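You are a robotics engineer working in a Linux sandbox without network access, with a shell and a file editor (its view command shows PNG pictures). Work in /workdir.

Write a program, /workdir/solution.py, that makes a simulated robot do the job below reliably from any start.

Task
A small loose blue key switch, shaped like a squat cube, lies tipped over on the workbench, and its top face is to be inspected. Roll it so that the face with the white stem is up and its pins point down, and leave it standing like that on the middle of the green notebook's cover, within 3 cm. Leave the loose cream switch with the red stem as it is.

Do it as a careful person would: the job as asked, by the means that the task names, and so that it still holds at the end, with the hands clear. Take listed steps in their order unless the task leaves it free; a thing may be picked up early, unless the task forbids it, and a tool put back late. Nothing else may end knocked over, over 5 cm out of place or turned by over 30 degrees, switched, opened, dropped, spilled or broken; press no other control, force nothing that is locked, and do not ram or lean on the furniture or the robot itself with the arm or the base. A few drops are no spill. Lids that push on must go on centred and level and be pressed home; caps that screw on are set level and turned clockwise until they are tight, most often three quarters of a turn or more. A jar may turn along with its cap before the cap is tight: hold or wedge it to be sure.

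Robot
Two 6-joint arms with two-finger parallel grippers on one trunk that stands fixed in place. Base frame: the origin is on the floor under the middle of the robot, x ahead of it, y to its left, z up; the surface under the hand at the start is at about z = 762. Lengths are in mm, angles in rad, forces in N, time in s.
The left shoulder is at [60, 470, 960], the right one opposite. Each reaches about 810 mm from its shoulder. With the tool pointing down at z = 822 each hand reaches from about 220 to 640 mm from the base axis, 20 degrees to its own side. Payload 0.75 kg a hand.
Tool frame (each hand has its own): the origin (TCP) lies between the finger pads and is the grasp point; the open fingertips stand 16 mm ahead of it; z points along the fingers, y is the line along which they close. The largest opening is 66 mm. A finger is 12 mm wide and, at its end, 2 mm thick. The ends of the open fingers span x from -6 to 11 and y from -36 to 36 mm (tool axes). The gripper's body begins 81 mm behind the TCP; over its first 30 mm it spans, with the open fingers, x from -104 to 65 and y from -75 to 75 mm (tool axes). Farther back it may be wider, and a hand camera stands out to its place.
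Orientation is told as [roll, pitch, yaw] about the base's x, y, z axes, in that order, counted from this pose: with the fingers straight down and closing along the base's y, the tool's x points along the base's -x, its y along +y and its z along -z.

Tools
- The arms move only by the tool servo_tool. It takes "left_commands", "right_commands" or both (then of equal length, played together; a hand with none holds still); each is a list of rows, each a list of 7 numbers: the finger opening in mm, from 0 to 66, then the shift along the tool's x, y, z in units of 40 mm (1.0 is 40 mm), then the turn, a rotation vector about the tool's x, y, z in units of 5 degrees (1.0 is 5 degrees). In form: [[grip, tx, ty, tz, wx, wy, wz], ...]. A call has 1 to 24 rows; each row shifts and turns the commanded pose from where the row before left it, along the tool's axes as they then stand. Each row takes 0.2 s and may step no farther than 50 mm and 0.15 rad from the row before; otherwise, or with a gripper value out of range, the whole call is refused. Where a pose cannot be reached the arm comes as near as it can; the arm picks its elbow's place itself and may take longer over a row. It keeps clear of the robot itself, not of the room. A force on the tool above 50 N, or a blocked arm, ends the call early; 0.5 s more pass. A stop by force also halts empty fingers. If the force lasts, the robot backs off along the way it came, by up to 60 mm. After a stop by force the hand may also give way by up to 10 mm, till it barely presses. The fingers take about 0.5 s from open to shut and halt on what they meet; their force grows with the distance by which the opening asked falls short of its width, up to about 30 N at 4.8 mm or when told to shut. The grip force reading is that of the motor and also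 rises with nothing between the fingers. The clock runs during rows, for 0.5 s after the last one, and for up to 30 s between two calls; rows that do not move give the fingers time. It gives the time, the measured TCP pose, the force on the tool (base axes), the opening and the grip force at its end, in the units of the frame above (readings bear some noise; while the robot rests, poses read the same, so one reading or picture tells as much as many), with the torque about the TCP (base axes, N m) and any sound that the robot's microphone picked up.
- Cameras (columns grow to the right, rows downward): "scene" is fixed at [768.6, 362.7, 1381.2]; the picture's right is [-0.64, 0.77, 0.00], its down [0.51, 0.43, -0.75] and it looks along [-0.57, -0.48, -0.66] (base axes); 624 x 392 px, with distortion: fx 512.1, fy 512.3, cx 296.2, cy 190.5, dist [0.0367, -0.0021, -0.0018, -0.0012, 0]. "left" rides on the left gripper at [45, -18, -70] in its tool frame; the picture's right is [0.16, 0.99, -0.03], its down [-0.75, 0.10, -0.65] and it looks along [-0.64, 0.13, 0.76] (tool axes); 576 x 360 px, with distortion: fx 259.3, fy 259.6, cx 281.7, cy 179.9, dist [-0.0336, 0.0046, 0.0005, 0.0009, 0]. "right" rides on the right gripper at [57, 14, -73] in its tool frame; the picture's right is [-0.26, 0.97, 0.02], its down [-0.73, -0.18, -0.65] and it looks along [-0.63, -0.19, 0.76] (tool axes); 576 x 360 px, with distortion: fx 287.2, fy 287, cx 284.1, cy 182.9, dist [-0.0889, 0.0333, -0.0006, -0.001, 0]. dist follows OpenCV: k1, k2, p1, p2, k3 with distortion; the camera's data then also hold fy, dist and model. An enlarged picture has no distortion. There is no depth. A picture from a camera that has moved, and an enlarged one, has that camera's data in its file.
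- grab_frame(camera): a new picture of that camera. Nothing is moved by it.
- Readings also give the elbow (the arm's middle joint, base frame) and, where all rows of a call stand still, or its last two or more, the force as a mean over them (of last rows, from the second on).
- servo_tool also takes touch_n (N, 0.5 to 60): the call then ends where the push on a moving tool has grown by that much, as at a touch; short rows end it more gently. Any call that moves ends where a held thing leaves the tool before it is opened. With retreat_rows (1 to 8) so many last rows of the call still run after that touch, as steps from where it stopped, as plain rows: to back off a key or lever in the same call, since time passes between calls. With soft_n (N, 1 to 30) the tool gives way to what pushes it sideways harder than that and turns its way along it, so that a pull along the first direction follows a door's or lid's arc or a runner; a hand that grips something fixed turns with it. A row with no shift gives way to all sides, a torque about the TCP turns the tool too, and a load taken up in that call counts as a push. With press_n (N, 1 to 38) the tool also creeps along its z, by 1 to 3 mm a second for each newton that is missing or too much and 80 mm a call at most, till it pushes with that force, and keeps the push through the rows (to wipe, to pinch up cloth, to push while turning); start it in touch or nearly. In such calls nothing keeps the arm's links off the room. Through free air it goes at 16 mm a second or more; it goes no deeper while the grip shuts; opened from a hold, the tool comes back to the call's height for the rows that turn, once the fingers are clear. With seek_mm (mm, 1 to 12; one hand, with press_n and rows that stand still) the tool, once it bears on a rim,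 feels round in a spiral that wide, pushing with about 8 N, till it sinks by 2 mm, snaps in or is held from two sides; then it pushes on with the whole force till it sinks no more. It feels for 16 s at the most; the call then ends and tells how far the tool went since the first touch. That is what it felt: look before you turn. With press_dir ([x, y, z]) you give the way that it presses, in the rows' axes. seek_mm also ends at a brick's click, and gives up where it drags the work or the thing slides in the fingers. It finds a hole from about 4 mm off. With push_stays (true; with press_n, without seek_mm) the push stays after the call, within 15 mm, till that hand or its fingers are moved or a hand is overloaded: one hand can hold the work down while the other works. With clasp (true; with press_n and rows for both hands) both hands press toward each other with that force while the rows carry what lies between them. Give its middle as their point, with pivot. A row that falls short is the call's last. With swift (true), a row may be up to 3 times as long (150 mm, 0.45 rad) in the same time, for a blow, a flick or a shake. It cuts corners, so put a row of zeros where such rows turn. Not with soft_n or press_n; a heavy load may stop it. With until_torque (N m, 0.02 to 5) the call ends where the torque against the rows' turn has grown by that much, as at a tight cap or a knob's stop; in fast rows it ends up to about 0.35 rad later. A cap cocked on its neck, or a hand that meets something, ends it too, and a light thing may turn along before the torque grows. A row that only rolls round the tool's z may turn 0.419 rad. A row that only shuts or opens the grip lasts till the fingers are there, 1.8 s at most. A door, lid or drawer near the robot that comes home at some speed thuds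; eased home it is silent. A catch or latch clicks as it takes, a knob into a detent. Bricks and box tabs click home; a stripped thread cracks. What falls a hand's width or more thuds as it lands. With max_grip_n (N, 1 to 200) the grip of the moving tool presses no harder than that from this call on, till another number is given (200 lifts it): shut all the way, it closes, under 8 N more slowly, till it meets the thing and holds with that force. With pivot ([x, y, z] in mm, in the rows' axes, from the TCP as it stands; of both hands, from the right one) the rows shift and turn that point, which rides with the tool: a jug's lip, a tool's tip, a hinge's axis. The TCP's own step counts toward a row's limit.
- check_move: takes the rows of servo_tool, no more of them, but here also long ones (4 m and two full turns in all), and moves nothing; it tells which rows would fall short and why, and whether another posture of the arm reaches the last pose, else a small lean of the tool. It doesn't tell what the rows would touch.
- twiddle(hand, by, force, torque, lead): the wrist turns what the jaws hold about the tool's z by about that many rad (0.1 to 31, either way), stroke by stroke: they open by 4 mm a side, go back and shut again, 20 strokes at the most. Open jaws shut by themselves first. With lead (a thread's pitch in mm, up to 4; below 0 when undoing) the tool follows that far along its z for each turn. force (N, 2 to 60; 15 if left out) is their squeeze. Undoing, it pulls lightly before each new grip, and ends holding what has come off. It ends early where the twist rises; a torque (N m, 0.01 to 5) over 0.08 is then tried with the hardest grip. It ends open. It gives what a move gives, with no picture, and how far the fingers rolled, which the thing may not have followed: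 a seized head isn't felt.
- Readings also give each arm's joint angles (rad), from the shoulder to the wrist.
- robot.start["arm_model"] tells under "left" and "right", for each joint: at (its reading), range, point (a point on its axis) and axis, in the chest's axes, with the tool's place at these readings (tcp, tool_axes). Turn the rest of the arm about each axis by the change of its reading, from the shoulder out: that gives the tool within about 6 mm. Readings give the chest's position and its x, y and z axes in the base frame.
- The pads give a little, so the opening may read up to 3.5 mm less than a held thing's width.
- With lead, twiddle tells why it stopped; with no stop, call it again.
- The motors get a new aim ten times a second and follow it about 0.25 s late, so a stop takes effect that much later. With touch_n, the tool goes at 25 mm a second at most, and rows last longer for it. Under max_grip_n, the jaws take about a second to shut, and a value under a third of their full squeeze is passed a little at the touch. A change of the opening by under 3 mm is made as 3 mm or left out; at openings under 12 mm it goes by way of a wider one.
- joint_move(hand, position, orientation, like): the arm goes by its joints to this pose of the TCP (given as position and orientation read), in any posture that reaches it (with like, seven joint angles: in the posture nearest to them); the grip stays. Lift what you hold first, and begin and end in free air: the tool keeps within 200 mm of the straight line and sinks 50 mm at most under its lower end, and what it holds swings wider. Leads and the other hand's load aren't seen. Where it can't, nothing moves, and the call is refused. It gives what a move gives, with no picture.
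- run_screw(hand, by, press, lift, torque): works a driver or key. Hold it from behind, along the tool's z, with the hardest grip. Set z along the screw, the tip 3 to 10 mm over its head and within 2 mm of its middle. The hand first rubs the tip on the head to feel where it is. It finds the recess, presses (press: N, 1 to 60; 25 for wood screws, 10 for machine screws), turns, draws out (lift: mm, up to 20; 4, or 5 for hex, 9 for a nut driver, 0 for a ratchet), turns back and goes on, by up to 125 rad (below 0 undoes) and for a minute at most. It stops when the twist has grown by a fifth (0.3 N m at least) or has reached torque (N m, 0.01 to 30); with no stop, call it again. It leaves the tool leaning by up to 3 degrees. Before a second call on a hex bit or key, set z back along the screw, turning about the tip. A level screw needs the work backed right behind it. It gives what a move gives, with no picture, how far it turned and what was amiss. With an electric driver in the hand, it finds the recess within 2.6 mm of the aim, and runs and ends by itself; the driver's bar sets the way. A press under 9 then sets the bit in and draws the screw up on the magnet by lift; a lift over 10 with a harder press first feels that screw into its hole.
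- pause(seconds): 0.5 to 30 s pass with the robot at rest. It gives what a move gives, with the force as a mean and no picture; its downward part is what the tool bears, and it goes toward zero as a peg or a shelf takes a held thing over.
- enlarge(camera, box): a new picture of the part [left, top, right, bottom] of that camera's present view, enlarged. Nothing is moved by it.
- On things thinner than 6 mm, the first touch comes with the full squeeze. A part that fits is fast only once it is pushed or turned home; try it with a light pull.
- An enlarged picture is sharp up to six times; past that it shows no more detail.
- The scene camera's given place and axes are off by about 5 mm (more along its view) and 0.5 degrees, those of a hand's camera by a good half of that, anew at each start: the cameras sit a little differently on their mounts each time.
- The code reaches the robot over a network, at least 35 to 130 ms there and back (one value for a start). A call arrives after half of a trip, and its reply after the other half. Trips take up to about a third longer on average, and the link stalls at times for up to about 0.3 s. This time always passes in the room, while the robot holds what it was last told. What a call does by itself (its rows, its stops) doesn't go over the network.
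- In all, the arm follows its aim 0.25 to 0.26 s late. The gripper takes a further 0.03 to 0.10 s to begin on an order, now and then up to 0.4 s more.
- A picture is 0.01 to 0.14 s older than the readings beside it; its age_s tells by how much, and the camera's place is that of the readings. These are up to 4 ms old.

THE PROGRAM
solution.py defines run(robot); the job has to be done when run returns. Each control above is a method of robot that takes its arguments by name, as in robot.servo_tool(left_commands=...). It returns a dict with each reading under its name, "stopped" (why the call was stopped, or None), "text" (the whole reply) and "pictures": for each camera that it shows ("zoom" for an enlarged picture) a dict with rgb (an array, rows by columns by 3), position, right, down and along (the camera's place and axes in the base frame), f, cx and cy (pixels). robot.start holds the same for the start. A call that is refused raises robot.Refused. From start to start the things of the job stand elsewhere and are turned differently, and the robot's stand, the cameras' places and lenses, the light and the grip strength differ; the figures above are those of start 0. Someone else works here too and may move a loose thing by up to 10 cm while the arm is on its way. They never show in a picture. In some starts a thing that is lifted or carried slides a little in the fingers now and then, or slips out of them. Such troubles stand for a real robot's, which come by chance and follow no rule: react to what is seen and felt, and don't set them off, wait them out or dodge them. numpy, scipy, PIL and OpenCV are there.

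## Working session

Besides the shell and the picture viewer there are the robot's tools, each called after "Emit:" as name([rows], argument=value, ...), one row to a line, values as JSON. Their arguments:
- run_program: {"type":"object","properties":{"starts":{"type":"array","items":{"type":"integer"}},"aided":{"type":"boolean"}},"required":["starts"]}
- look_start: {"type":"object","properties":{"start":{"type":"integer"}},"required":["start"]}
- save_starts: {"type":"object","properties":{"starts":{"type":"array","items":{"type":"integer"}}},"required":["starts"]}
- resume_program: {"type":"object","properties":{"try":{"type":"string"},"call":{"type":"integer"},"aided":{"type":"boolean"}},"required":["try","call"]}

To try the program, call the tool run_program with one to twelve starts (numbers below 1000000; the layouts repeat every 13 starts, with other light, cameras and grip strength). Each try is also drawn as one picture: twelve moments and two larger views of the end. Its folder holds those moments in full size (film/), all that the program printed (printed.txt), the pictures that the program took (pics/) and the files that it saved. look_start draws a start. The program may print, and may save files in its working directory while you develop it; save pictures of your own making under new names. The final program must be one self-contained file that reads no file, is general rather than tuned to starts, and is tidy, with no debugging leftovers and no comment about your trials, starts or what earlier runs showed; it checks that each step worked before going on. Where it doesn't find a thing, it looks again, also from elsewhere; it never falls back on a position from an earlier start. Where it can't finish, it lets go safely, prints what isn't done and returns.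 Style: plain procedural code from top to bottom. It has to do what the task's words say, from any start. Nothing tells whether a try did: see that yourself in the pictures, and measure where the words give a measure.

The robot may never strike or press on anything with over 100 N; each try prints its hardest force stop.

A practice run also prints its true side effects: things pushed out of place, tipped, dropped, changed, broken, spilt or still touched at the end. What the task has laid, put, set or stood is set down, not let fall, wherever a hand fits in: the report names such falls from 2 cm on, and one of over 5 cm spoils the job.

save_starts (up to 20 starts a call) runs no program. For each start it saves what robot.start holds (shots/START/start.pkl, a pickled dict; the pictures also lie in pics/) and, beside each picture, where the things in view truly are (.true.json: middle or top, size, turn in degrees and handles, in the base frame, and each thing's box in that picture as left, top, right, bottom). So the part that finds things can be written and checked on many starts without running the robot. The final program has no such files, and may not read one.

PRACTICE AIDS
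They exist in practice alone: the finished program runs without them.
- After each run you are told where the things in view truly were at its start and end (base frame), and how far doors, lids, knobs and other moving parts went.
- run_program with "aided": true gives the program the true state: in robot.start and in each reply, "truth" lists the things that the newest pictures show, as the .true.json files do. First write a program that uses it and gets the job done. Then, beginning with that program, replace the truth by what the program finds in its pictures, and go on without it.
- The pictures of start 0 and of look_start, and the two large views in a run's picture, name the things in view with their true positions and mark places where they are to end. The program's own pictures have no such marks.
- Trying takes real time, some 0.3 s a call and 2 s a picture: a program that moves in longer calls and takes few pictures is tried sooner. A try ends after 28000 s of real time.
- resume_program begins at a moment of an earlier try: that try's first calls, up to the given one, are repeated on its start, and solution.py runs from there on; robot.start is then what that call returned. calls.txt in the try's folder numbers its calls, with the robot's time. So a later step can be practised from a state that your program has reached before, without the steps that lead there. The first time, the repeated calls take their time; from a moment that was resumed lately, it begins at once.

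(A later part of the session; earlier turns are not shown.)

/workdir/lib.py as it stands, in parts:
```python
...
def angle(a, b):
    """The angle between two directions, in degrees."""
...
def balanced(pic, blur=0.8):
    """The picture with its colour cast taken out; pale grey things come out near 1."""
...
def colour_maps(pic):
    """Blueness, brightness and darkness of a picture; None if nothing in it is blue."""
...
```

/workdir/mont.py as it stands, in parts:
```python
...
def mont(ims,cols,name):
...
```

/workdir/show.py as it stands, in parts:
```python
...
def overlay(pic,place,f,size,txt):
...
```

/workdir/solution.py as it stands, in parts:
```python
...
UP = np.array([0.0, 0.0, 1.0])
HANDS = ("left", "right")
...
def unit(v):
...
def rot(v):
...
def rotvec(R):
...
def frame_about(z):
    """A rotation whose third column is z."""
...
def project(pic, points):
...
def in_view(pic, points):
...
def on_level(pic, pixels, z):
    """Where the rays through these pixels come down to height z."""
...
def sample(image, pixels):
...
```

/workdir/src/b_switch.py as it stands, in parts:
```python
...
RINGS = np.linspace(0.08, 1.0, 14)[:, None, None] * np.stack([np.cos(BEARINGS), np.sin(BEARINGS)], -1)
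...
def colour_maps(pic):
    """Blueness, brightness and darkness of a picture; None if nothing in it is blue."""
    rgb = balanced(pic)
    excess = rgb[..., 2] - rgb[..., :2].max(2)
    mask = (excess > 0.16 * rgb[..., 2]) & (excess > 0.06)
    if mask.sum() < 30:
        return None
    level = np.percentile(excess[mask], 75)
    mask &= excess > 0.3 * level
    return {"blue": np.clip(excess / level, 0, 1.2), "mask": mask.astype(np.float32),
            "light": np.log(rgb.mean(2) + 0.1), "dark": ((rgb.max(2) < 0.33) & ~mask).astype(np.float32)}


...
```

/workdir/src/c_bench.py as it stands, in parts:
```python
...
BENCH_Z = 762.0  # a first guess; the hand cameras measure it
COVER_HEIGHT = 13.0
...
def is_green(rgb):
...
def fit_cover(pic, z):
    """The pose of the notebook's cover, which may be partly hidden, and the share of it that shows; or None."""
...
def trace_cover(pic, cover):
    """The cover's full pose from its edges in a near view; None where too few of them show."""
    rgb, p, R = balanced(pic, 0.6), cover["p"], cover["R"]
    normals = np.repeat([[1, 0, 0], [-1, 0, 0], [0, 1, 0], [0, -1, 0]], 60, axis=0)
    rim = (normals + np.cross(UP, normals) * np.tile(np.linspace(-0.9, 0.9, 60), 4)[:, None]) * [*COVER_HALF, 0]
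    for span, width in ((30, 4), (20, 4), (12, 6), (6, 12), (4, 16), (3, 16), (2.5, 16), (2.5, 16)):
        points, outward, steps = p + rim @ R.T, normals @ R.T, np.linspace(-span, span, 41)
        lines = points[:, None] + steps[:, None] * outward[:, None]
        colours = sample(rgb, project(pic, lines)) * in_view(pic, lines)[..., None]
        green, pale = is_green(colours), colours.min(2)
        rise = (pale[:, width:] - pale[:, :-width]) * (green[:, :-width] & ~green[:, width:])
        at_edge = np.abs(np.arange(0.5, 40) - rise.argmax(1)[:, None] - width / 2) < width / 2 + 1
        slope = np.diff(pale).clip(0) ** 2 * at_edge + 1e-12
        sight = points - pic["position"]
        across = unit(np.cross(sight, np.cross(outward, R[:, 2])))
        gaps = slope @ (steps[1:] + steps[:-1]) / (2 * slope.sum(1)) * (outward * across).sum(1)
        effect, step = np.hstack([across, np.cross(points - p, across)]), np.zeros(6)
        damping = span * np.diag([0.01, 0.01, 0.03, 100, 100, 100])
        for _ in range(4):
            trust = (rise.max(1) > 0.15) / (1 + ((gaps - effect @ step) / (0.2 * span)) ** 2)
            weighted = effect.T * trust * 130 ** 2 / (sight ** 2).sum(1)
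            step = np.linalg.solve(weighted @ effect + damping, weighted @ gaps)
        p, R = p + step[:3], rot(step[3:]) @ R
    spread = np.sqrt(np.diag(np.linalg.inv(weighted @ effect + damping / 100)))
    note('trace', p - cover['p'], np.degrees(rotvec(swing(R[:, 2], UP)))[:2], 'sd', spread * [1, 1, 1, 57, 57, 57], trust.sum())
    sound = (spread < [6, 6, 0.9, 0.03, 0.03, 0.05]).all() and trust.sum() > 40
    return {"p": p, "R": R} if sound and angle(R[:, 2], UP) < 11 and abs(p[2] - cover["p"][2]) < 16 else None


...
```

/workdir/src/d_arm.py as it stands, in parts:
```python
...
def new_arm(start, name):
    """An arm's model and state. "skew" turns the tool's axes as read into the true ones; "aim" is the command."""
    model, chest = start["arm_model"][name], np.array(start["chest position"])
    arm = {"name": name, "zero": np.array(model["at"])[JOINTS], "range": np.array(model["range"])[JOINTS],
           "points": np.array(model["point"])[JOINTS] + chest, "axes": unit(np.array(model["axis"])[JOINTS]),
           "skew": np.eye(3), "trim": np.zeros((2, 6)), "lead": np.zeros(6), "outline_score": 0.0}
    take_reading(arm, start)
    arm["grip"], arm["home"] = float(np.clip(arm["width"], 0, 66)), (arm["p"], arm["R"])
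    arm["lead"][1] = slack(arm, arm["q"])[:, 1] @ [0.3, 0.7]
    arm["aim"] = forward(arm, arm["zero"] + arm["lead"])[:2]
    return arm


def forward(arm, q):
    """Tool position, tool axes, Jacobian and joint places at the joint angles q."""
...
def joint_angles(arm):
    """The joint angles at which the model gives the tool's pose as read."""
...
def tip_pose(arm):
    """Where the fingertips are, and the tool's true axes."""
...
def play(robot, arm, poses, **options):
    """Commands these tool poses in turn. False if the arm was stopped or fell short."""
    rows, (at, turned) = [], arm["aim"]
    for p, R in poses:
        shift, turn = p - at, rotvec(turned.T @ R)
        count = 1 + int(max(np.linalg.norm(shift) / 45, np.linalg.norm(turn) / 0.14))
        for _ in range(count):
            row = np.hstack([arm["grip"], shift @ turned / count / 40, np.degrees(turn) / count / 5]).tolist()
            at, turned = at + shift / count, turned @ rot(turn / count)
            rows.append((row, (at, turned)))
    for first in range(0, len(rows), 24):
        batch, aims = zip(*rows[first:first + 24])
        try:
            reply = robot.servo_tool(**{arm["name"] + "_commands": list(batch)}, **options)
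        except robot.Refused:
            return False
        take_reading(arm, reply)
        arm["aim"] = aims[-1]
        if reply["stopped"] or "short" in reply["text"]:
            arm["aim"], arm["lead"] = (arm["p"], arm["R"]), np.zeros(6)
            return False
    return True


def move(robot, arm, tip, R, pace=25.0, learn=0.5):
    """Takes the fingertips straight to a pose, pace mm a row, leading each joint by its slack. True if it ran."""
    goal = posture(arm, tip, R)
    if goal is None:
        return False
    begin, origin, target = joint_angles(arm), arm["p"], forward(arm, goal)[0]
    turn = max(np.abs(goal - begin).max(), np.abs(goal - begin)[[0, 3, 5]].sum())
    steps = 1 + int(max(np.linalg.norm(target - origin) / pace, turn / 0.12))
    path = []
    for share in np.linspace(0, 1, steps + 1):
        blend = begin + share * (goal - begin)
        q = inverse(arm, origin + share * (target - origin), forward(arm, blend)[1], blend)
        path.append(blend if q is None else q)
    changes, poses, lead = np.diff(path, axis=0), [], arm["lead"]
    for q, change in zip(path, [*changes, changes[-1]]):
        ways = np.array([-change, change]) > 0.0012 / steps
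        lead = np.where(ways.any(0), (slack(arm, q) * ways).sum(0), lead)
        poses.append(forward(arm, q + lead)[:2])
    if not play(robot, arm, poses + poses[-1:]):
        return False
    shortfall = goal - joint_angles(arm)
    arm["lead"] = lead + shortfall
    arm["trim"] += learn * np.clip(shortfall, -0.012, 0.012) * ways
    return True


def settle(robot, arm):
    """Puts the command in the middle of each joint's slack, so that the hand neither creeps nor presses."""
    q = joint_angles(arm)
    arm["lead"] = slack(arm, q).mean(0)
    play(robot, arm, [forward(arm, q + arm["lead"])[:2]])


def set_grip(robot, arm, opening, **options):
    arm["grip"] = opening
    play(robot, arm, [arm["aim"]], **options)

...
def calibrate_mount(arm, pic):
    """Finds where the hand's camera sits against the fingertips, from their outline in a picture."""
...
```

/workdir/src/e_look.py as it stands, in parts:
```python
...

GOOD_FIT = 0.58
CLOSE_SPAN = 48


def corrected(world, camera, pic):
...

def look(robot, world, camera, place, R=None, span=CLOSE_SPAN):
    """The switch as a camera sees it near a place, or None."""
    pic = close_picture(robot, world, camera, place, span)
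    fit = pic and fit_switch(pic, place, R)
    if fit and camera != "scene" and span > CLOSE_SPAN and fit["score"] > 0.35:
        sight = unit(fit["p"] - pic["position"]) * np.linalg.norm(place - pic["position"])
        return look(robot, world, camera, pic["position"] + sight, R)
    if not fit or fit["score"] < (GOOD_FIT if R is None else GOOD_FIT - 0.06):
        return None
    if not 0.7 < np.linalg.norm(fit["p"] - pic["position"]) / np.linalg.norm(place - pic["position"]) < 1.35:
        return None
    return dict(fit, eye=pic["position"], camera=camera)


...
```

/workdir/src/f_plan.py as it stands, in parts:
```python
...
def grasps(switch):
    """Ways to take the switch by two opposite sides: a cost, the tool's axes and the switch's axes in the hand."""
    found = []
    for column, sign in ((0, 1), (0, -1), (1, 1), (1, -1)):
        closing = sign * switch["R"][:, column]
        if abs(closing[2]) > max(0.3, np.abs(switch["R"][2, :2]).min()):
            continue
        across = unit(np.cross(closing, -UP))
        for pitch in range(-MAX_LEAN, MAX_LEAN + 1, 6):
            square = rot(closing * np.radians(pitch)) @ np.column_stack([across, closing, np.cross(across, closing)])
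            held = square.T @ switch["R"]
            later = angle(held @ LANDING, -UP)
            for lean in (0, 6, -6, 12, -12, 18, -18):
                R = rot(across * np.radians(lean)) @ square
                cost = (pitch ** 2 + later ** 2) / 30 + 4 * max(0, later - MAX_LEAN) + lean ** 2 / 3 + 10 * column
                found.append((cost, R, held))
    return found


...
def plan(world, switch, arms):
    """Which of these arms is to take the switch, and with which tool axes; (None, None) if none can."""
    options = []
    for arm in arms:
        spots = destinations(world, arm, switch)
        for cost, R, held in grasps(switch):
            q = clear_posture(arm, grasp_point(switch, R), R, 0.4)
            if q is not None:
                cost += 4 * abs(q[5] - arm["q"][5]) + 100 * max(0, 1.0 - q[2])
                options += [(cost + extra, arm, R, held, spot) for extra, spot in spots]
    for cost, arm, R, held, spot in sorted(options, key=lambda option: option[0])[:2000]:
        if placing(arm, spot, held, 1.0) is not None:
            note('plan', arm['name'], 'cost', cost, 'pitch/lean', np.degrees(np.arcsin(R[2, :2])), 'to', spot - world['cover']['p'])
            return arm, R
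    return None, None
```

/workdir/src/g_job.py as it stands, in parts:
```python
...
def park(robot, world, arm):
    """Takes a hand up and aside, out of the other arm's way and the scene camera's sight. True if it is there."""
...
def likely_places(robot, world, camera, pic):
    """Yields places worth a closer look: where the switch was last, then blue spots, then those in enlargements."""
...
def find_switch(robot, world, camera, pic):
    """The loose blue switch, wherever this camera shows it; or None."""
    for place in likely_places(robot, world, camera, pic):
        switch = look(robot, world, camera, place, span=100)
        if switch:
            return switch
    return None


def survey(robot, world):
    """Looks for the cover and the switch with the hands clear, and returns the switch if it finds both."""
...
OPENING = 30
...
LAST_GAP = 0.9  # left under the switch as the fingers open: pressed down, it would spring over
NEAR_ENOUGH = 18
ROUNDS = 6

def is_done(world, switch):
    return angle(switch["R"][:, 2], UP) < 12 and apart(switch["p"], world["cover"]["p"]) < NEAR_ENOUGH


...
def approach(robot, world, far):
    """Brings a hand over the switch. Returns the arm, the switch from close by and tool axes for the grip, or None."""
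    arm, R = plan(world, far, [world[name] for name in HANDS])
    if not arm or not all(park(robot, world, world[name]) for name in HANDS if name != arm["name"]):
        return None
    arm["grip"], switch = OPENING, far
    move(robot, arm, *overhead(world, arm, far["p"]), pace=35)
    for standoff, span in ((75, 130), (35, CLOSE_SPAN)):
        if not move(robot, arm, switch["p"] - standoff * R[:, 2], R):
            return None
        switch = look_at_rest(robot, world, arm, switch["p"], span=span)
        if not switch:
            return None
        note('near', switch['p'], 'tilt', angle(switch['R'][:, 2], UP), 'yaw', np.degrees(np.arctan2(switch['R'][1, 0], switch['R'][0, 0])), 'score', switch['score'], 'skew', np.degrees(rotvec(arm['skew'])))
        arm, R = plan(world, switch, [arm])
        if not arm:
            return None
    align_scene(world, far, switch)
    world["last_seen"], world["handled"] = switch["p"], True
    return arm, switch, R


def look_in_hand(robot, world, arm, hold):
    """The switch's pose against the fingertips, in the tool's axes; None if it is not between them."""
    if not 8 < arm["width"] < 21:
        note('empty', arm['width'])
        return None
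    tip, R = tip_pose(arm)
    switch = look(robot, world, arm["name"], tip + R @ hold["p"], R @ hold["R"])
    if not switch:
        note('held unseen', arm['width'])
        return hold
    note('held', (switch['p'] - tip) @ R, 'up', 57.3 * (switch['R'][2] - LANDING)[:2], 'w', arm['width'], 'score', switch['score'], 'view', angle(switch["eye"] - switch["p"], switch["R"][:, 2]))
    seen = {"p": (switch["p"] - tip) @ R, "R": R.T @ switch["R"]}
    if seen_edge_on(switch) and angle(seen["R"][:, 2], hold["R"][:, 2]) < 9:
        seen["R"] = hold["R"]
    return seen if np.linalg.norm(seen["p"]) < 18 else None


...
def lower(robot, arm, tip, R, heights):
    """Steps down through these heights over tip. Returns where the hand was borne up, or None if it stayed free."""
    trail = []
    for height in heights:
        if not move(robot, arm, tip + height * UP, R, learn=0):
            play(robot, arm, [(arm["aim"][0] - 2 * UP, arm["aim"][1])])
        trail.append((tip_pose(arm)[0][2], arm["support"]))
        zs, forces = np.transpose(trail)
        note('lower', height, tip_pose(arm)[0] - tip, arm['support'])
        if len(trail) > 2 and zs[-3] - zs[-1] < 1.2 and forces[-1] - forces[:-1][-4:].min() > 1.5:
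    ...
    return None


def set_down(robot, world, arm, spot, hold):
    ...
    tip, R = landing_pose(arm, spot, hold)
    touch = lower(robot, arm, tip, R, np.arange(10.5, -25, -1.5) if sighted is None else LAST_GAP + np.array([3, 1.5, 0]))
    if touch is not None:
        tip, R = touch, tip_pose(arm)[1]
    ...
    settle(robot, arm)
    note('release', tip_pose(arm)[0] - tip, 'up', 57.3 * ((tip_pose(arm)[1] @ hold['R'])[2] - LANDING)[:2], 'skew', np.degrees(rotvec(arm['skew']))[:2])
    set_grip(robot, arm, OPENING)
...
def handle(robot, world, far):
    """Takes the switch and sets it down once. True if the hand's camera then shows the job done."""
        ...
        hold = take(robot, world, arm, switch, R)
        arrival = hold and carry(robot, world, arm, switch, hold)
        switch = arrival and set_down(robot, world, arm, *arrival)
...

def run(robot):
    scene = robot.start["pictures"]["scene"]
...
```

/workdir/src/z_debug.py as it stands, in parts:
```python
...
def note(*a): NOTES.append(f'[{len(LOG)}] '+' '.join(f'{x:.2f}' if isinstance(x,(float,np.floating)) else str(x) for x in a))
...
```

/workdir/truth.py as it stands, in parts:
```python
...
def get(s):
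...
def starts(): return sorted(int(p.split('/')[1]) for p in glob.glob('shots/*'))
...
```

View /workdir/tmp/a.png

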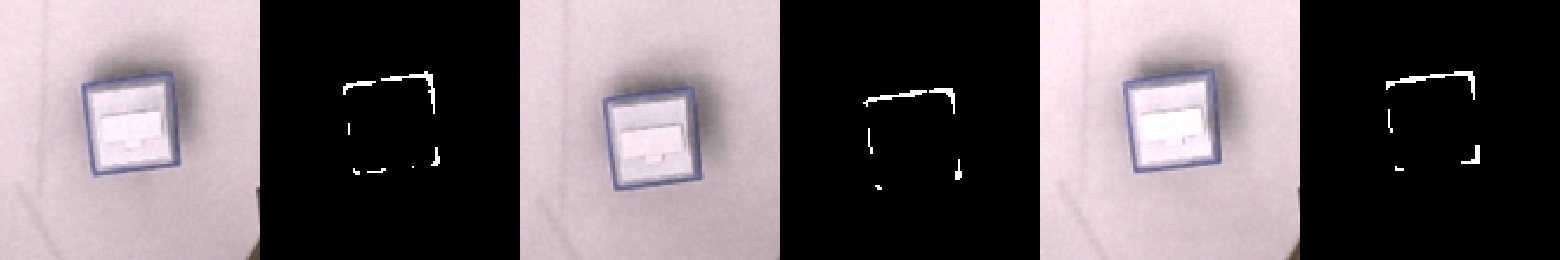

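```bash
cd /workdir && nproc && free -g | head -2 && export OMP_NUM_THREADS=1 && cat > mkset.py <<'E'
import pickle,glob,sys
S=[]
for d in sorted(glob.glob('runs/01[2-9]_start*')):
    LOG,FITS,st=pickle.load(open(d+'/log.pkl','rb'))
    for n,pic,place,R,f in FITS:
        S.append(dict(run=d[5:],n=n,cam=LOG[n-1][1].get('camera'),pic=pic,place=place,R=R,f=f))
pickle.dump(S,open('tmp/set.pkl','wb')); print(len(S))
E
python3 mkset.py && python3 - <<'E'
import pickle,numpy as np,cv2,lib as V
from mont import mont
from show import overlay
S=pickle.load(open('tmp/set.pkl','rb'))
pick=[('013_start35',29),('013_start9',26),('013_start16',21),('012_start7',143)]
ims=[];ms=[];es=[]
for s in S:
    if (s['run'],s['n']) in pick or (s['run'],s['n']) in [('014_start209',165),('014_start201',5)]:
        m=V.colour_maps(s['pic'])
        ims.append(overlay(s['pic'],s['place'],s['f'],250,s['run'][9:]+' '+str(s['n'])))
        ms.append(overlay(dict(s['pic'],rgb=np.dstack([m['mask']*255,m['blue']*200,m['dark']*120]).astype(np.uint8)),s['f']['p'],None,250,''))
mont(ims+ms,6,'tmp/a.png')
E
```

```text
2
               total        used        free      shared  buff/cache   available
Mem:               3           0           2           0           0           3
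751
```

View /workdir/tmp/a.png

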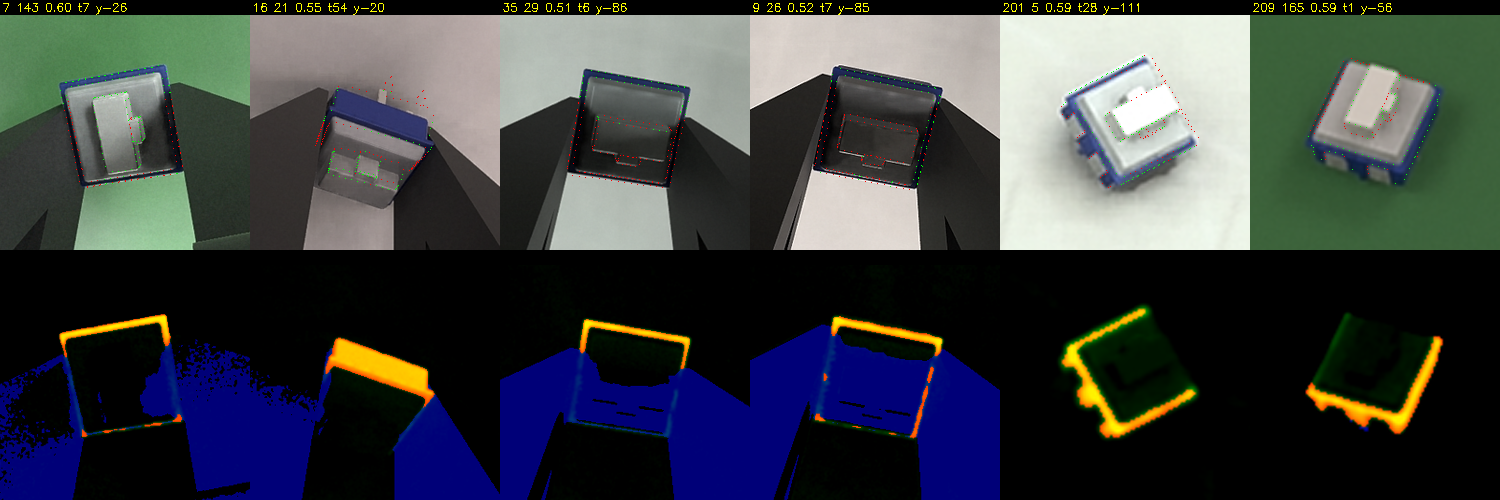

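```bash
cd /workdir && export OMP_NUM_THREADS=1 && cat > t6.py <<'E'
import pickle,sys,numpy as np,cv2,lib as V,time
cv2.setNumThreads(1)
S=pickle.load(open('tmp/set.pkl','rb'))
def make(strong,floor,frac,c):
    def colour_maps(pic):
        rgb = V.balanced(pic)
        excess = rgb[..., 2] - rgb[..., :2].max(2)
        tint = excess / (rgb[..., 2] + c)
        plain = tint > strong
        if plain.sum() < 30: return None
        mask = tint > max(floor, frac*np.percentile(tint[plain], 75))
        return {"blue": np.clip(excess / np.percentile(excess[plain], 75), 0, 1.2), "mask": mask.astype(np.float32),
            "light": np.log(rgb.mean(2) + 0.1), "dark": ((rgb.max(2) < 0.33) & ~mask).astype(np.float32)}
    return colour_maps
sc=lambda f: f['score'] if f else 0
rng=np.random.default_rng(0)
sub=[s for s in S if s['cam']=='scene' or sc(s['f'])<0.68 or rng.random()<0.08]
del S
V.colour_maps=make(*map(float,sys.argv[1:5]))
G={}
for s in sub:
    f=V._fit(s['pic'],s['place'],s['R'])
    ppm=s['pic']['f']/np.linalg.norm(s['place']-s['pic']['position'])
    kind='scene' if s['cam']=='scene' else 'wide' if ppm<4.5 else 'prior' if s['R'] is not None else 'close'
    if kind=='scene' and sc(s['f'])<0.58: kind='scene-low'
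    da=V.angle(f['R'][:,2],s['f']['R'][:,2]) if f and s['f'] else -1
    G.setdefault(kind,[]).append((sc(s['f']),sc(f),da,s['run'][9:],s['n']))
print(sys.argv[1:])
for k,v in G.items():
    a=np.array([x[:3] for x in v])
    print(k,len(v),'old',np.percentile(a[:,0],[0,5,25,50]).round(2).tolist(),'new',np.percentile(a[:,1],[0,5,25,50]).round(2).tolist(),'dangle',np.percentile(a[:,2],[50,90,100]).round(1).tolist())
    if k=='scene-low': print([(round(float(x[0]),2),round(float(x[1]),2),x[3],x[4]) for x in v if max(x[:2])>0.45])
    else: print('  ',[(round(float(x[0]),2),round(float(x[1]),2),round(x[2]),x[3],x[4]) for x in v if x[2]>6 or x[1]<x[0]-0.08][:14])
E
(python3 t6.py 0.08 0.05 0.3 0.5 > tmp/o1.txt &  python3 t6.py 0.08 0.05 0.4 0.5 > tmp/o2.txt; wait); cat tmp/o1.txt tmp/o2.txt
```

```text
['0.08', '0.05', '0.3', '0.5']
scene 77 old [0.59, 0.62, 0.67, 0.72] new [0.58, 0.61, 0.67, 0.7] dangle [0.0, 0.1, 1.5]
   []
wide 58 old [0.0, 0.0, 0.45, 0.54] new [0.0, 0.0, 0.52, 0.55] dangle [0.1, 15.1, 75.3]
   [(0.59, 0.6, 24, '7', 7), (0.26, 0.55, 14, '205', 8), (0.23, 0.53, 75, '205', 15), (0.22, 0.52, 71, '205', 22), (0.34, 0.53, 17, '205', 29), (0.34, 0.54, 22, '205', 36), (0.3, 0.53, 24, '205', 43)]
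prior 68 old [0.51, 0.55, 0.62, 0.68] new [0.47, 0.55, 0.66, 0.69] dangle [0.0, 0.4, 13.8]
   [(0.55, 0.47, 14, '16', 21)]
close 7 old [0.82, 0.83, 0.86, 0.88] new [0.82, 0.82, 0.86, 0.88] dangle [0.0, 0.0, 0.1]
   []
scene-low 54 old [0.0, 0.0, 0.0, 0.0] new [0.0, 0.0, 0.0, 0.29] dangle [-1.0, 11.0, 145.7]
[(0.49, 0.48, '2', 5), (0.58, 0.58, '4', 50), (0.57, 0.57, '4', 51), (0.57, 0.57, '4', 56), (0.58, 0.57, '4', 58), (0.57, 0.52, '4', 60), (0.52, 0.57, '4', 62), (0.57, 0.57, '4', 63), (0.5, 0.51, '36', 5), (0.54, 0.55, '36', 10), (0.53, 0.52, '36', 11), (0.53, 0.54, '36', 13), (0.5, 0.52, '36', 14), (0.45, 0.48, '36', 20), (0.49, 0.46, '36', 25), (0.48, 0.46, '36', 31), (0.49, 0.48, '36', 37), (0.46, 0.45, '36', 42), (0.52, 0.54, '209', 6), (0.51, 0.52, '209', 11), (0.52, 0.53, '209', 12), (0.52, 0.53, '209', 16), (0.52, 0.53, '209', 17)]
['0.08', '0.05', '0.4', '0.5']
scene 77 old [0.59, 0.62, 0.67, 0.72] new [0.59, 0.62, 0.66, 0.72] dangle [0.0, 0.1, 1.6]
   []
wide 58 old [0.0, 0.0, 0.45, 0.54] new [0.0, 0.0, 0.52, 0.56] dangle [0.1, 18.1, 122.7]
   [(0.41, 0.41, 123, '4', 7), (0.46, 0.18, 76, '8', 7), (0.26, 0.55, 14, '205', 8), (0.23, 0.53, 75, '205', 15), (0.22, 0.52, 71, '205', 22), (0.34, 0.53, 17, '205', 29), (0.34, 0.54, 22, '205', 36), (0.3, 0.53, 24, '205', 43)]
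prior 68 old [0.51, 0.55, 0.62, 0.68] new [0.48, 0.54, 0.64, 0.68] dangle [0.0, 0.3, 12.4]
   [(0.55, 0.48, 12, '16', 21)]
close 7 old [0.82, 0.83, 0.86, 0.88] new [0.82, 0.82, 0.86, 0.89] dangle [0.0, 0.0, 0.1]
   []
scene-low 54 old [0.0, 0.0, 0.0, 0.0] new [0.0, 0.0, 0.0, 0.28] dangle [-1.0, 14.7, 145.7]
[(0.49, 0.48, '2', 5), (0.58, 0.58, '4', 50), (0.57, 0.57, '4', 51), (0.57, 0.58, '4', 56), (0.58, 0.58, '4', 58), (0.57, 0.53, '4', 60), (0.52, 0.57, '4', 62), (0.57, 0.58, '4', 63), (0.5, 0.52, '36', 5), (0.54, 0.56, '36', 10), (0.53, 0.53, '36', 11), (0.53, 0.56, '36', 13), (0.5, 0.55, '36', 14), (0.45, 0.46, '36', 20), (0.49, 0.47, '36', 25), (0.48, 0.47, '36', 31), (0.49, 0.46, '36', 37), (0.46, 0.48, '36', 42), (0.52, 0.53, '209', 6), (0.51, 0.52, '209', 11), (0.52, 0.52, '209', 12), (0.52, 0.52, '209', 16), (0.52, 0.52, '209', 17)]
```

```bash
cd /workdir && export OMP_NUM_THREADS=1 && python3 - <<'E'
import pickle,numpy as np,cv2,lib as V
from mont import mont
from show import overlay
S=pickle.load(open('tmp/set.pkl','rb'))
pick=[('012_start4',50),('013_start36',5),('013_start36',10),('013_start36',25),('014_start209',6),('012_start2',5)]
ims=[];ms=[]
for s in S:
    if (s['run'],s['n']) in pick:
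        m=V.colour_maps(s['pic'])
        ims.append(overlay(s['pic'],s['place'],s['f'],250,s['run'][9:]+' '+str(s['n'])))
        ms.append(overlay(dict(s['pic'],rgb=np.dstack([m['mask']*255,m['blue']*200,m['dark']*120]).astype(np.uint8)),s['f']['p'],None,250,''))
mont(ims+ms,6,'tmp/a.png')
E
```

```text
(no output)
```

View /workdir/tmp/a.png

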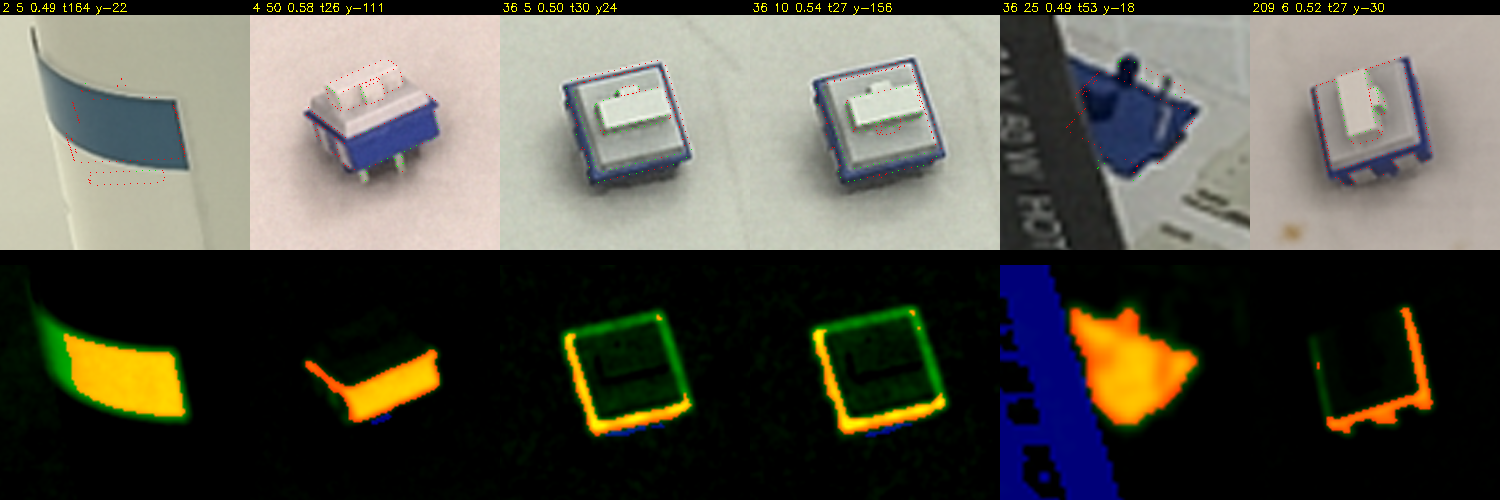

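```bash
cd /workdir && cat truth.py | head -30; python3 - <<'E'
import json,glob,numpy as np,collections
c=collections.Counter()
for d in glob.glob('shots/*'):
    sw=None;stems=[]
    for f in glob.glob(d+'/**/*.true.json',recursive=True):
        T=json.load(open(f)); T=T if isinstance(T,list) else T.get('things',T)
        for t in (T if isinstance(T,list) else [dict(v,name=k) for k,v in T.items()]):
            nm=t.get('name') or t.get('thing')
            if nm=='spare low key switch': sw=t
            if nm=='key stem': stems.append(np.array(t['middle']))
    if sw is None: c['unseen']+=1; continue
    o=[s-sw['middle'] for s in stems if np.linalg.norm(s-sw['middle'])<12]
    c[int(o[0][2]) if o else 'nostem z=%s'%(sw.get('size'),)]+=1
print(c)
E
```

```text
import json,pickle,sys,glob,numpy as np
def things(s):
    out=[]
    for c in ['scene','left','right']:
        for t in json.load(open(f'shots/{s}/pics/000_{c}.true.json'))['things']:
            m=[o for o in out if o['name']==t['name'] and o['centre']==t['centre']]
            if not m: t['boxes']={}; out.append(t); m=[t]
            if 'box' in t: m[0]['boxes'][c]=t['box']
    return out
def get(s):
    T=things(s)
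    sw=([t for t in T if t['name']=='spare low key switch']+[dict(centre=[0,0,0],size=0,yaw=0,tilt=0,foot_top_z=0,boxes={})])[0]
    st=([t for t in T if t['name']=='key stem' and np.linalg.norm(np.array(t['centre'])-sw['centre'])<15]+[{'axis':None,'centre':None}])[0]
    nb=[t for t in T if t['name']=='notebook'][0]
    cr=[t for t in T if t['name']=='spare key switch']
    return sw,st,nb,(cr[0] if cr else None)
def starts(): return sorted(int(p.split('/')[1]) for p in glob.glob('shots/*'))
if __name__=='__main__':
  for s in starts():
    sw,st,nb,cr=get(s)
    print(s,s%13,sw['centre'],sw['size'],sw['yaw'],sw['tilt'],sw['foot_top_z'],'ax',st['axis'],'|nb',nb['centre'],nb['size'],nb['yaw'],nb['foot_top_z'],'|cr',cr and cr['centre'],cr and cr['tilt'],list(sw['boxes']))Traceback (most recent call last):
  File "<stdin>", line 10, in <module>
KeyError: 'middle'
```

```bash
cd /workdir && python3 - <<'E'
import truth as T,collections,numpy as np
c=collections.Counter(); sz=collections.Counter(); nb=collections.Counter()
for s in T.starts():
    sw,st,n,cr=T.get(s); c[round(sw['tilt'])]+=1; sz[str(sw['size'])]+=1; nb[str(n['size'])]+=1
print(sorted(c.items()),sz.most_common(5),nb.most_common(5))
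E
for r in 014_start206 014_start202; do echo == $r; grep -E "trace|lower|release|RESULT|align" runs/$r/notes.txt | sed -e 's/  */ /g' | cut -c1-120 | tail -42; done
```

```text
[(3, 22), (27, 78)] [('[15.0, 15.0, 11.0]', 100)] [('[155.0, 210.0, 13.0]', 100)]
== 014_start206
[11] align [-0. -0.1 0. ] bench 754.70 cover [ 456.9 -295. 767.7]
[29] trace [ 4.1 -1.5 -2.1] [-1. 1.] sd [0.9 4.6 0.6 2.5 0.9 0.3] 106.71
[32] trace [ 4.1 -1.5 -2.1] [-1. 1.1] sd [1. 4.1 0.5 2.2 0.8 0.4] 103.72
[35] lower 10.50 [-0.4 0.3 10.5] 6.50
[36] lower 9.00 [0.4 0. 9.4] 5.70
[37] lower 7.50 [0.5 0.1 8.3] 4.60
[38] lower 6.00 [-0.9 0.3 5. ] 3.90
[39] lower 4.50 [-0.2 1. 5.4] 2.60
[40] lower 3.00 [3.5 0.3 5. ] 3.70
[41] lower 1.50 [-0.1 -0.1 1.7] 4.50
[42] lower 0.00 [-1.9 1. -0.4] 6.20
[43] lower -1.50 [-0.1 1.1 -1.2] 4.20
[44] lower -3.00 [ 0.7 1.7 -1.2] 5.80
[46] lower 2.10 [1.6 1. 2.8] 3.90
[47] lower 0.90 [0.2 0.3 1.6] 4.10
[48] release [-0. 0.8 1.6] up [-0.4 0.5] skew [ 0.2 -2. ]
[51] RESULT middle (27, array([-1.2, 0.1, -1.6])) skew [-0.7 -2.7]
[62] align [ 4.6 -0.5 -2.3] bench 753.77 cover [ 462.4 -294.6 766.8]
[80] trace [-1.5 -2.4 -1.1] [0.2 1.5] sd [0.9 4.5 0.8 2.7 1. 0.3] 109.37
[83] trace [-1.7 -1.8 -1.3] [0.4 1.5] sd [0.9 4. 0.5 2.2 0.9 0.3] 107.40
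[86] lower 10.50 [-0.3 -0.7 10.1] 4.80
[87] lower 9.00 [0.9 1.5 9.3] 2.80
[88] lower 7.50 [0.4 0.4 6.8] 3.90
[89] lower 6.00 [-1.1 1.6 6.2] 4.40
[90] lower 4.50 [1. 0.4 5.6] 4.90
[91] lower 3.00 [ 0.5 -0.9 3.3] 3.90
[92] lower 1.50 [2.1 1.6 3.1] 5.00
[93] lower 0.00 [-0.9 -0.5 0.2] 3.40
[94] lower -1.50 [-0.9 -0.4 0.1] 10.00
[95] lower -3.00 [-0.8 -0.2 0.1] 11.40
[97] lower 2.10 [ 0.9 -0. 2.6] 4.90
[98] lower 0.90 [ 0.7 -0. 0.4] 5.00
[99] release [ 0.3 -0. 0.4] up [-0.1 -0.2] skew [-1. -2.5]
[102] RESULT middle (3, array([ 0.5, -0. , 0.5])) skew [-1.3 -2.1]
== 014_start202
[11] align [ -1.3 -11.9 3. ] bench 758.22 cover [ 441.1 -145.2 771.2]
[39] lower 10.50 [0.1 0.7 9.6] 4.70
[40] lower 9.00 [-0.2 1.5 7.3] 4.60
[41] lower 7.50 [-0.8 -1.2 7.1] 6.50
[42] lower 6.00 [-0. 1.4 4.6] 4.90
[43] lower 4.50 [ 0.2 -0.5 4.8] 6.10
[44] lower 3.00 [0.5 2. 1.3] 5.50
[45] lower 1.50 [-0.4 -0. 1.6] 7.60
[46] lower 0.00 [-0.2 -0.6 1.5] 6.90
[48] lower 2.10 [-0.5 -1.3 4. ] -9.60
[49] lower 0.90 [-1. -0.2 0.3] 4.70
[50] release [-0.6 0.7 0.1] up [-0.1 0.4] skew [ 1.6 -0.1]
[53] RESULT stopover (27, array([-0.5, -0.8, 1.4])) skew [ 1.6 -0.1]
[64] align [ 0.9 -3. 0.1] bench 750.89 cover [ 436. -153.1 763.9]
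[90] trace [ 4.1 -4.5 7. ] [ 0.3 -0.4] sd [1.1 3.2 1.3 1.2 1.5 0.9] 55.05
[93] trace [ 4.2 -4.2 7.1] [ 0.4 -0.5] sd [1. 3.1 1.2 1.1 1.3 0.8] 57.61
[96] lower 10.50 [-1. -0. 10.2] -6.40
[97] lower 9.00 [-0.9 0.2 8.1] 5.20
[98] lower 7.50 [-1.5 -0.3 6.7] 3.40
[99] lower 6.00 [0.2 0.5 6.4] 5.80
[100] lower 4.50 [0.6 0.6 6.4] 6.50
[102] lower 2.10 [-0.7 -0.7 0.8] 5.00
[103] lower 0.90 [-0.3 -0.9 -0.3] 5.10
[104] release [-0.4 -0.9 -0.4] up [0. 0.] skew [3.9 2. ]
[107] RESULT middle (3, array([ 1.1, -0.3, 6.3])) skew [4.3 1.6]
```

```bash
cd /workdir && cat > tr.py <<'E'
import glob,re,sys,numpy as np
num=lambda s:[float(x) for x in re.findall(r'-?\d+\.?\d*',s)]
for d in sorted(sum((glob.glob(a) for a in sys.argv[1:]),[])):
    tr=[];low=[]
    for l in open(d+'/notes.txt'):
        if ' trace ' in l: tr.append(num(l)[1:])
        if ' lower ' in l: low.append(num(l)[1])
        if ' release ' in l: rel=num(l)[1:]
        if 'RESULT' in l:
            if 'middle' in l:
                r=num(l)[1:]
                if low[0]>10: print(d[9:],'touch','tilt',r[0],'z',r[3],'| traces',[(t[2],t[3],t[4],'sd',t[7],t[8],t[9],round(t[11])) for t in tr])
                elif len(low)>4 or r[0]>10 or abs(r[3])>1.2: print(d[9:],'sight','tilt',r[0],'z',r[3],'rel',rel[2],len(low))
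            tr=[];low=[]
E
python3 tr.py 'runs/01[234]_*'
```

```text
start0 touch tilt 3.0 z -0.8 | traces [(0.6, 2.5, 1.3, 'sd', 14.5, 13.9, 10.0, 70), (-0.1, 1.6, 0.5, 'sd', 0.9, 1.1, 0.9, 63)]
start1 touch tilt 3.0 z 1.9 | traces [(1.2, 0.5, 0.9, 'sd', 0.9, 0.7, 1.8, 64), (1.2, 0.7, 0.9, 'sd', 0.9, 0.8, 1.6, 62)]
start2 sight tilt 3.0 z 1.5 rel -0.2 3
start4 sight tilt 3.0 z -0.3 rel 1.6 6
start7 touch tilt 26.0 z 1.6 | traces [(3.4, -0.3, -2.0, 'sd', 1.0, 1.0, 1.5, 48), (2.7, -0.2, -1.6, 'sd', 0.9, 1.0, 1.4, 52)]
start16 touch tilt 3.0 z 3.4 | traces [(2.9, -0.5, -0.5, 'sd', 0.4, 4.1, 1.9, 66), (3.6, 0.2, -0.7, 'sd', 0.5, 4.0, 1.8, 67)]
start201 touch tilt 3.0 z -2.8 | traces [(-2.7, 1.3, -0.3, 'sd', 0.7, 2.3, 1.4, 76), (-3.0, 1.4, -0.7, 'sd', 0.5, 2.0, 1.3, 73)]
start202 touch tilt 3.0 z 6.3 | traces [(7.0, 0.3, -0.4, 'sd', 1.3, 1.2, 1.5, 55), (7.1, 0.4, -0.5, 'sd', 1.2, 1.1, 1.3, 58)]
start206 touch tilt 27.0 z -1.6 | traces [(-2.1, -1.0, 1.0, 'sd', 0.6, 2.5, 0.9, 107), (-2.1, -1.0, 1.1, 'sd', 0.5, 2.2, 0.8, 104)]
start206 touch tilt 3.0 z 0.5 | traces [(-1.1, 0.2, 1.5, 'sd', 0.8, 2.7, 1.0, 109), (-1.3, 0.4, 1.5, 'sd', 0.5, 2.2, 0.9, 107)]
start207 touch tilt 3.0 z -1.8 | traces [(-1.7, -0.7, 1.3, 'sd', 1.7, 2.3, 2.1, 74), (-1.7, -0.4, 1.7, 'sd', 1.0, 1.5, 1.3, 67)]
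start208 touch tilt 3.0 z -2.1 | traces [(-1.2, 3.1, 0.0, 'sd', 3.9, 4.4, 3.5, 79), (-3.9, 2.3, -0.5, 'sd', 23.1, 12.9, 10.5, 73)]
start209 touch tilt 3.0 z 1.7 | traces [(0.6, 1.0, -0.3, 'sd', 0.2, 2.8, 0.9, 89), (1.5, 1.1, -0.2, 'sd', 0.2, 2.4, 0.8, 84)]
start211 touch tilt 3.0 z 1.6 | traces [(1.0, 0.7, -1.5, 'sd', 1.4, 3.8, 1.9, 53), (1.2, 0.7, -1.5, 'sd', 1.4, 4.0, 1.9, 52)]
```

```bash
cd /workdir && cp -r src tmp/src_014 && python3 - <<'E'
def sub(f,a,b):
    s=open('src/'+f).read(); assert s.count(a)==1,(f,a,s.count(a)); open('src/'+f,'w').write(s.replace(a,b))
sub('b_switch.py','''    mask = (excess > 0.16 * rgb[..., 2]) & (excess > 0.06)
    if mask.sum() < 30:
        return None
    level = np.percentile(excess[mask], 75)
    mask &= excess > 0.3 * level
    return {"blue": np.clip(excess / level, 0, 1.2), "mask": mask.astype(np.float32),
''','''    tint = excess / (rgb[..., 2] + 0.5)
    strong = tint > 0.08
    if strong.sum() < 30:
        return None
    mask = tint > max(0.05, 0.3 * np.percentile(tint[strong], 75))
    return {"blue": np.clip(excess / np.percentile(excess[strong], 75), 0, 1.2), "mask": mask.astype(np.float32),
''')
sub('c_bench.py','[6, 6, 0.9, 0.03, 0.03, 0.05]','[10, 10, 1.8, 0.075, 0.075, 0.075]')
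# arm: find the command again after a stop
sub('d_arm.py','"lead": np.zeros(6), "outline_score": 0.0}','"lead": np.zeros(6), "unsure_moves": 0, "outline_score": 0.0}')
sub('d_arm.py','''            arm["aim"], arm["lead"] = (arm["p"], arm["R"]), np.zeros(6)
''','''            arm.update(aim=(arm["p"], arm["R"]), lead=np.zeros(6), unsure_moves=3)
''')
sub('d_arm.py','''    shortfall = goal - joint_angles(arm)
    arm["lead"] = lead + shortfall
    arm["trim"] += learn * np.clip(shortfall, -0.012, 0.012) * ways
    return True
''','''    q = joint_angles(arm)
    if learn and arm["unsure_moves"]:  # after a stop, free moves show where the command has got to
        arm.update(aim=forward(arm, q + lead)[:2], lead=lead, unsure_moves=arm["unsure_moves"] - 1)
    else:
        arm["lead"] = lead + goal - q
        arm["trim"] += learn * np.clip(goal - q, -0.012, 0.012) * ways
    return True
''')
sub('e_look.py','''GOOD_FIT = 0.58
''','''GOOD_FIT = 0.58
FAIR_FIT = 0.48  # enough for a pose that is expected
MAX_REST_TILT = 38
''')
sub('e_look.py',' and span > CLOSE_SPAN and fit["score"] > 0.35:',' and span > CLOSE_SPAN:')
sub('e_look.py','''    if not fit or fit["score"] < (GOOD_FIT if R is None else GOOD_FIT - 0.06):
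''','''    if not fit or fit["score"] < (GOOD_FIT if R is None and tilt(fit) > MAX_REST_TILT else FAIR_FIT):
''')
sub('e_look.py','''    return dict(fit, eye=pic["position"], camera=camera)
''','''    return dict(fit, eye=pic["position"], camera=camera, alone=lies_alone(pic, fit["p"]))
''')
sub('e_look.py','''def look(robot''','''def tilt(switch):
    return angle(switch["R"][:, 2], UP)


def lies_alone(pic, place):
    """True where bare bench or cover shows all round a place, as it does not round a switch in the keyboard."""
    ring = place + 22 * RINGS[9:] @ frame_about(unit(place - pic["position"]))[:, :2].T
    rgb = sample(balanced(pic), project(pic, ring)) * in_view(pic, ring)[..., None]
    return ((rgb.min(2) > 0.5) | is_green(rgb)).mean() > 0.85


def look(robot''')
sub('f_plan.py','''                options += [(cost + extra''','''                cost += 30 * sum(np.linalg.norm(rotvec(R @ other.T)) < 0.3 for other in world["failed_grips"])
                options += [(cost + extra''')
sub('g_job.py','''    for place in likely_places(robot, world, camera, pic):
        switch = look(robot, world, camera, place, span=100)
        if switch:
            return switch
    return None
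''','''    found = []
    for place in likely_places(robot, world, camera, pic):
        switch = look(robot, world, camera, place, span=100)
        if switch and (switch["alone"] or tilt(switch) < MAX_REST_TILT):
            if switch["alone"] or switch["score"] > GOOD_FIT:
                return switch
            found.append(switch)
    return max(found, key=lambda switch: switch["score"], default=None)
''')
sub('g_job.py','return angle(switch["R"][:, 2], UP) < 12 and','return tilt(switch) < 12 and')
sub('g_job.py','''    arm["grip"], switch = OPENING, far
''','''    arm["grip"], switch = OPENING, far
    world["failed_grips"].append(R)  # until it holds
''')
sub('g_job.py','''def look_in_hand(robot, world, arm, hold):
    """The switch's pose against the fingertips, in the tool's axes; None if it is not between them."""
    if not 8 < arm["width"] < 21:
''','''def is_holding(arm):
    return 8 < arm["width"] < 21


def look_in_hand(robot, world, arm, hold):
    """The switch's pose against the fingertips, in the tool's axes; None if it is not between them."""
    if not is_holding(arm):
''')
sub('g_job.py','''    for height in heights:
        if not move(robot, arm, tip + height * UP, R, learn=0):
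''','''    for height in heights:
        if not is_holding(arm):
            break
        if not move(robot, arm, tip + height * UP, R, learn=0) and is_holding(arm):
''')
sub('g_job.py','''    touch = lower(robot, arm, tip, R, np.arange(10.5, -25, -1.5) if sighted is None else LAST_GAP + np.array([3, 1.5, 0]))
''','''    heights = np.arange(10.5, -25, -1.5) if sighted is None else LAST_GAP + np.array([3, 1.5, 0])
    touch = lower(robot, arm, tip, R, heights)
''')
sub('g_job.py','''    settle(robot, arm)
    note('release\'''','''    if not is_holding(arm):
        return None
    settle(robot, arm)
    note('release\'''')
sub('g_job.py','''        arrival = hold and carry''','''        if hold:
            world["failed_grips"].clear()
        arrival = hold and carry''')
sub('g_job.py','ROUNDS = 6','ROUNDS = 12')
s=open('src/g_job.py').read()
s=s[:s.index('def run(robot):')]+'''def work(robot, world):
    """Looks and acts in turn until two separate looks show the job done. Returns the outcome in words."""
    confirmations = misses = 0
    for rounds_left in range(ROUNDS, -1, -1):
        switch = survey(robot, world)
        if confirmations > 1 or confirmations and switch and is_done(world, switch):
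            return "The blue switch stands, stem up, on the middle of the notebook's cover."
        misses = 0 if switch else misses + 1
        if misses > 1:
            return "Not done: the blue switch or the green notebook cannot be found."
        if switch and rounds_left:
            confirmations = confirmations + 1 if handle(robot, world, switch) else 0
            world["stopover_cost"] += 60
    return "Not done: the blue switch does not stand on the middle of the notebook's cover."


def run(robot):
    scene = robot.start["pictures"]["scene"]
    world = {"bench": BENCH_Z, "cover": fit_cover(scene, BENCH_Z + COVER_HEIGHT), "cover_rise": 0.5,
             "scene_shift": np.zeros(3), "last_seen": on_level(scene, np.array([scene["cx"], scene["cy"]]), BENCH_Z),
             "handled": False, "stopover_cost": 40, "failed_grips": []}
    for name in HANDS:
        world[name] = new_arm(robot.start, name)
        calibrate_mount(world[name], robot.start["pictures"][name])
    outcome = work(robot, world)
    for name in HANDS:
        park(robot, world, world[name])
    print(outcome)
'''
open('src/g_job.py','w').write(s)
E
cat > src/y_inject.py <<'E'

# practice only: let go once during the first carry, and make that call end in a stop, to exercise the recovery
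_move=move; _carry=carry; INJ={'in':False,'n':0,'done':False}
def carry(*a):
    INJ['in']=True
    try: return _carry(*a)
    finally: INJ['in']=False
def move(robot,arm,tip,R,pace=25.0,learn=0.5):
    if INJ['in'] and not INJ['done'] and pace==20:
        INJ['done']=True
        rng=np.random.default_rng(int(abs(robot.start['pictures']['scene']['position'][0])*100))
        at,now=tip_pose(arm); k=rng.uniform(0.2,0.95)
        _move(robot,arm,at+k*(tip-at),rot(k*rotvec(R@now.T))@now,pace)
        arm['grip']=30; a=arm['aim']; d=unit(tip-at)
        play(robot,arm,[(a[0]+d*15*i,a[1]) for i in (1,2,3)])
        set_grip(robot,arm,0)
        a=arm['aim']; ok=play(robot,arm,[(a[0]-d*10*i,a[1]) for i in (1,2,3)],touch_n=0.5)
        note('INJECT STOPPED' if not ok else 'INJECT',tip_pose(arm)[0])
        return False
    return _move(robot,arm,tip,R,pace,learn)
E
sh build.sh; cat src/[a-g]_*.py src/y_inject.py src/z_debug.py > solution.py; python3 -c "import ast;ast.parse(open('solution.py').read())"
```

```text
(no output)
```

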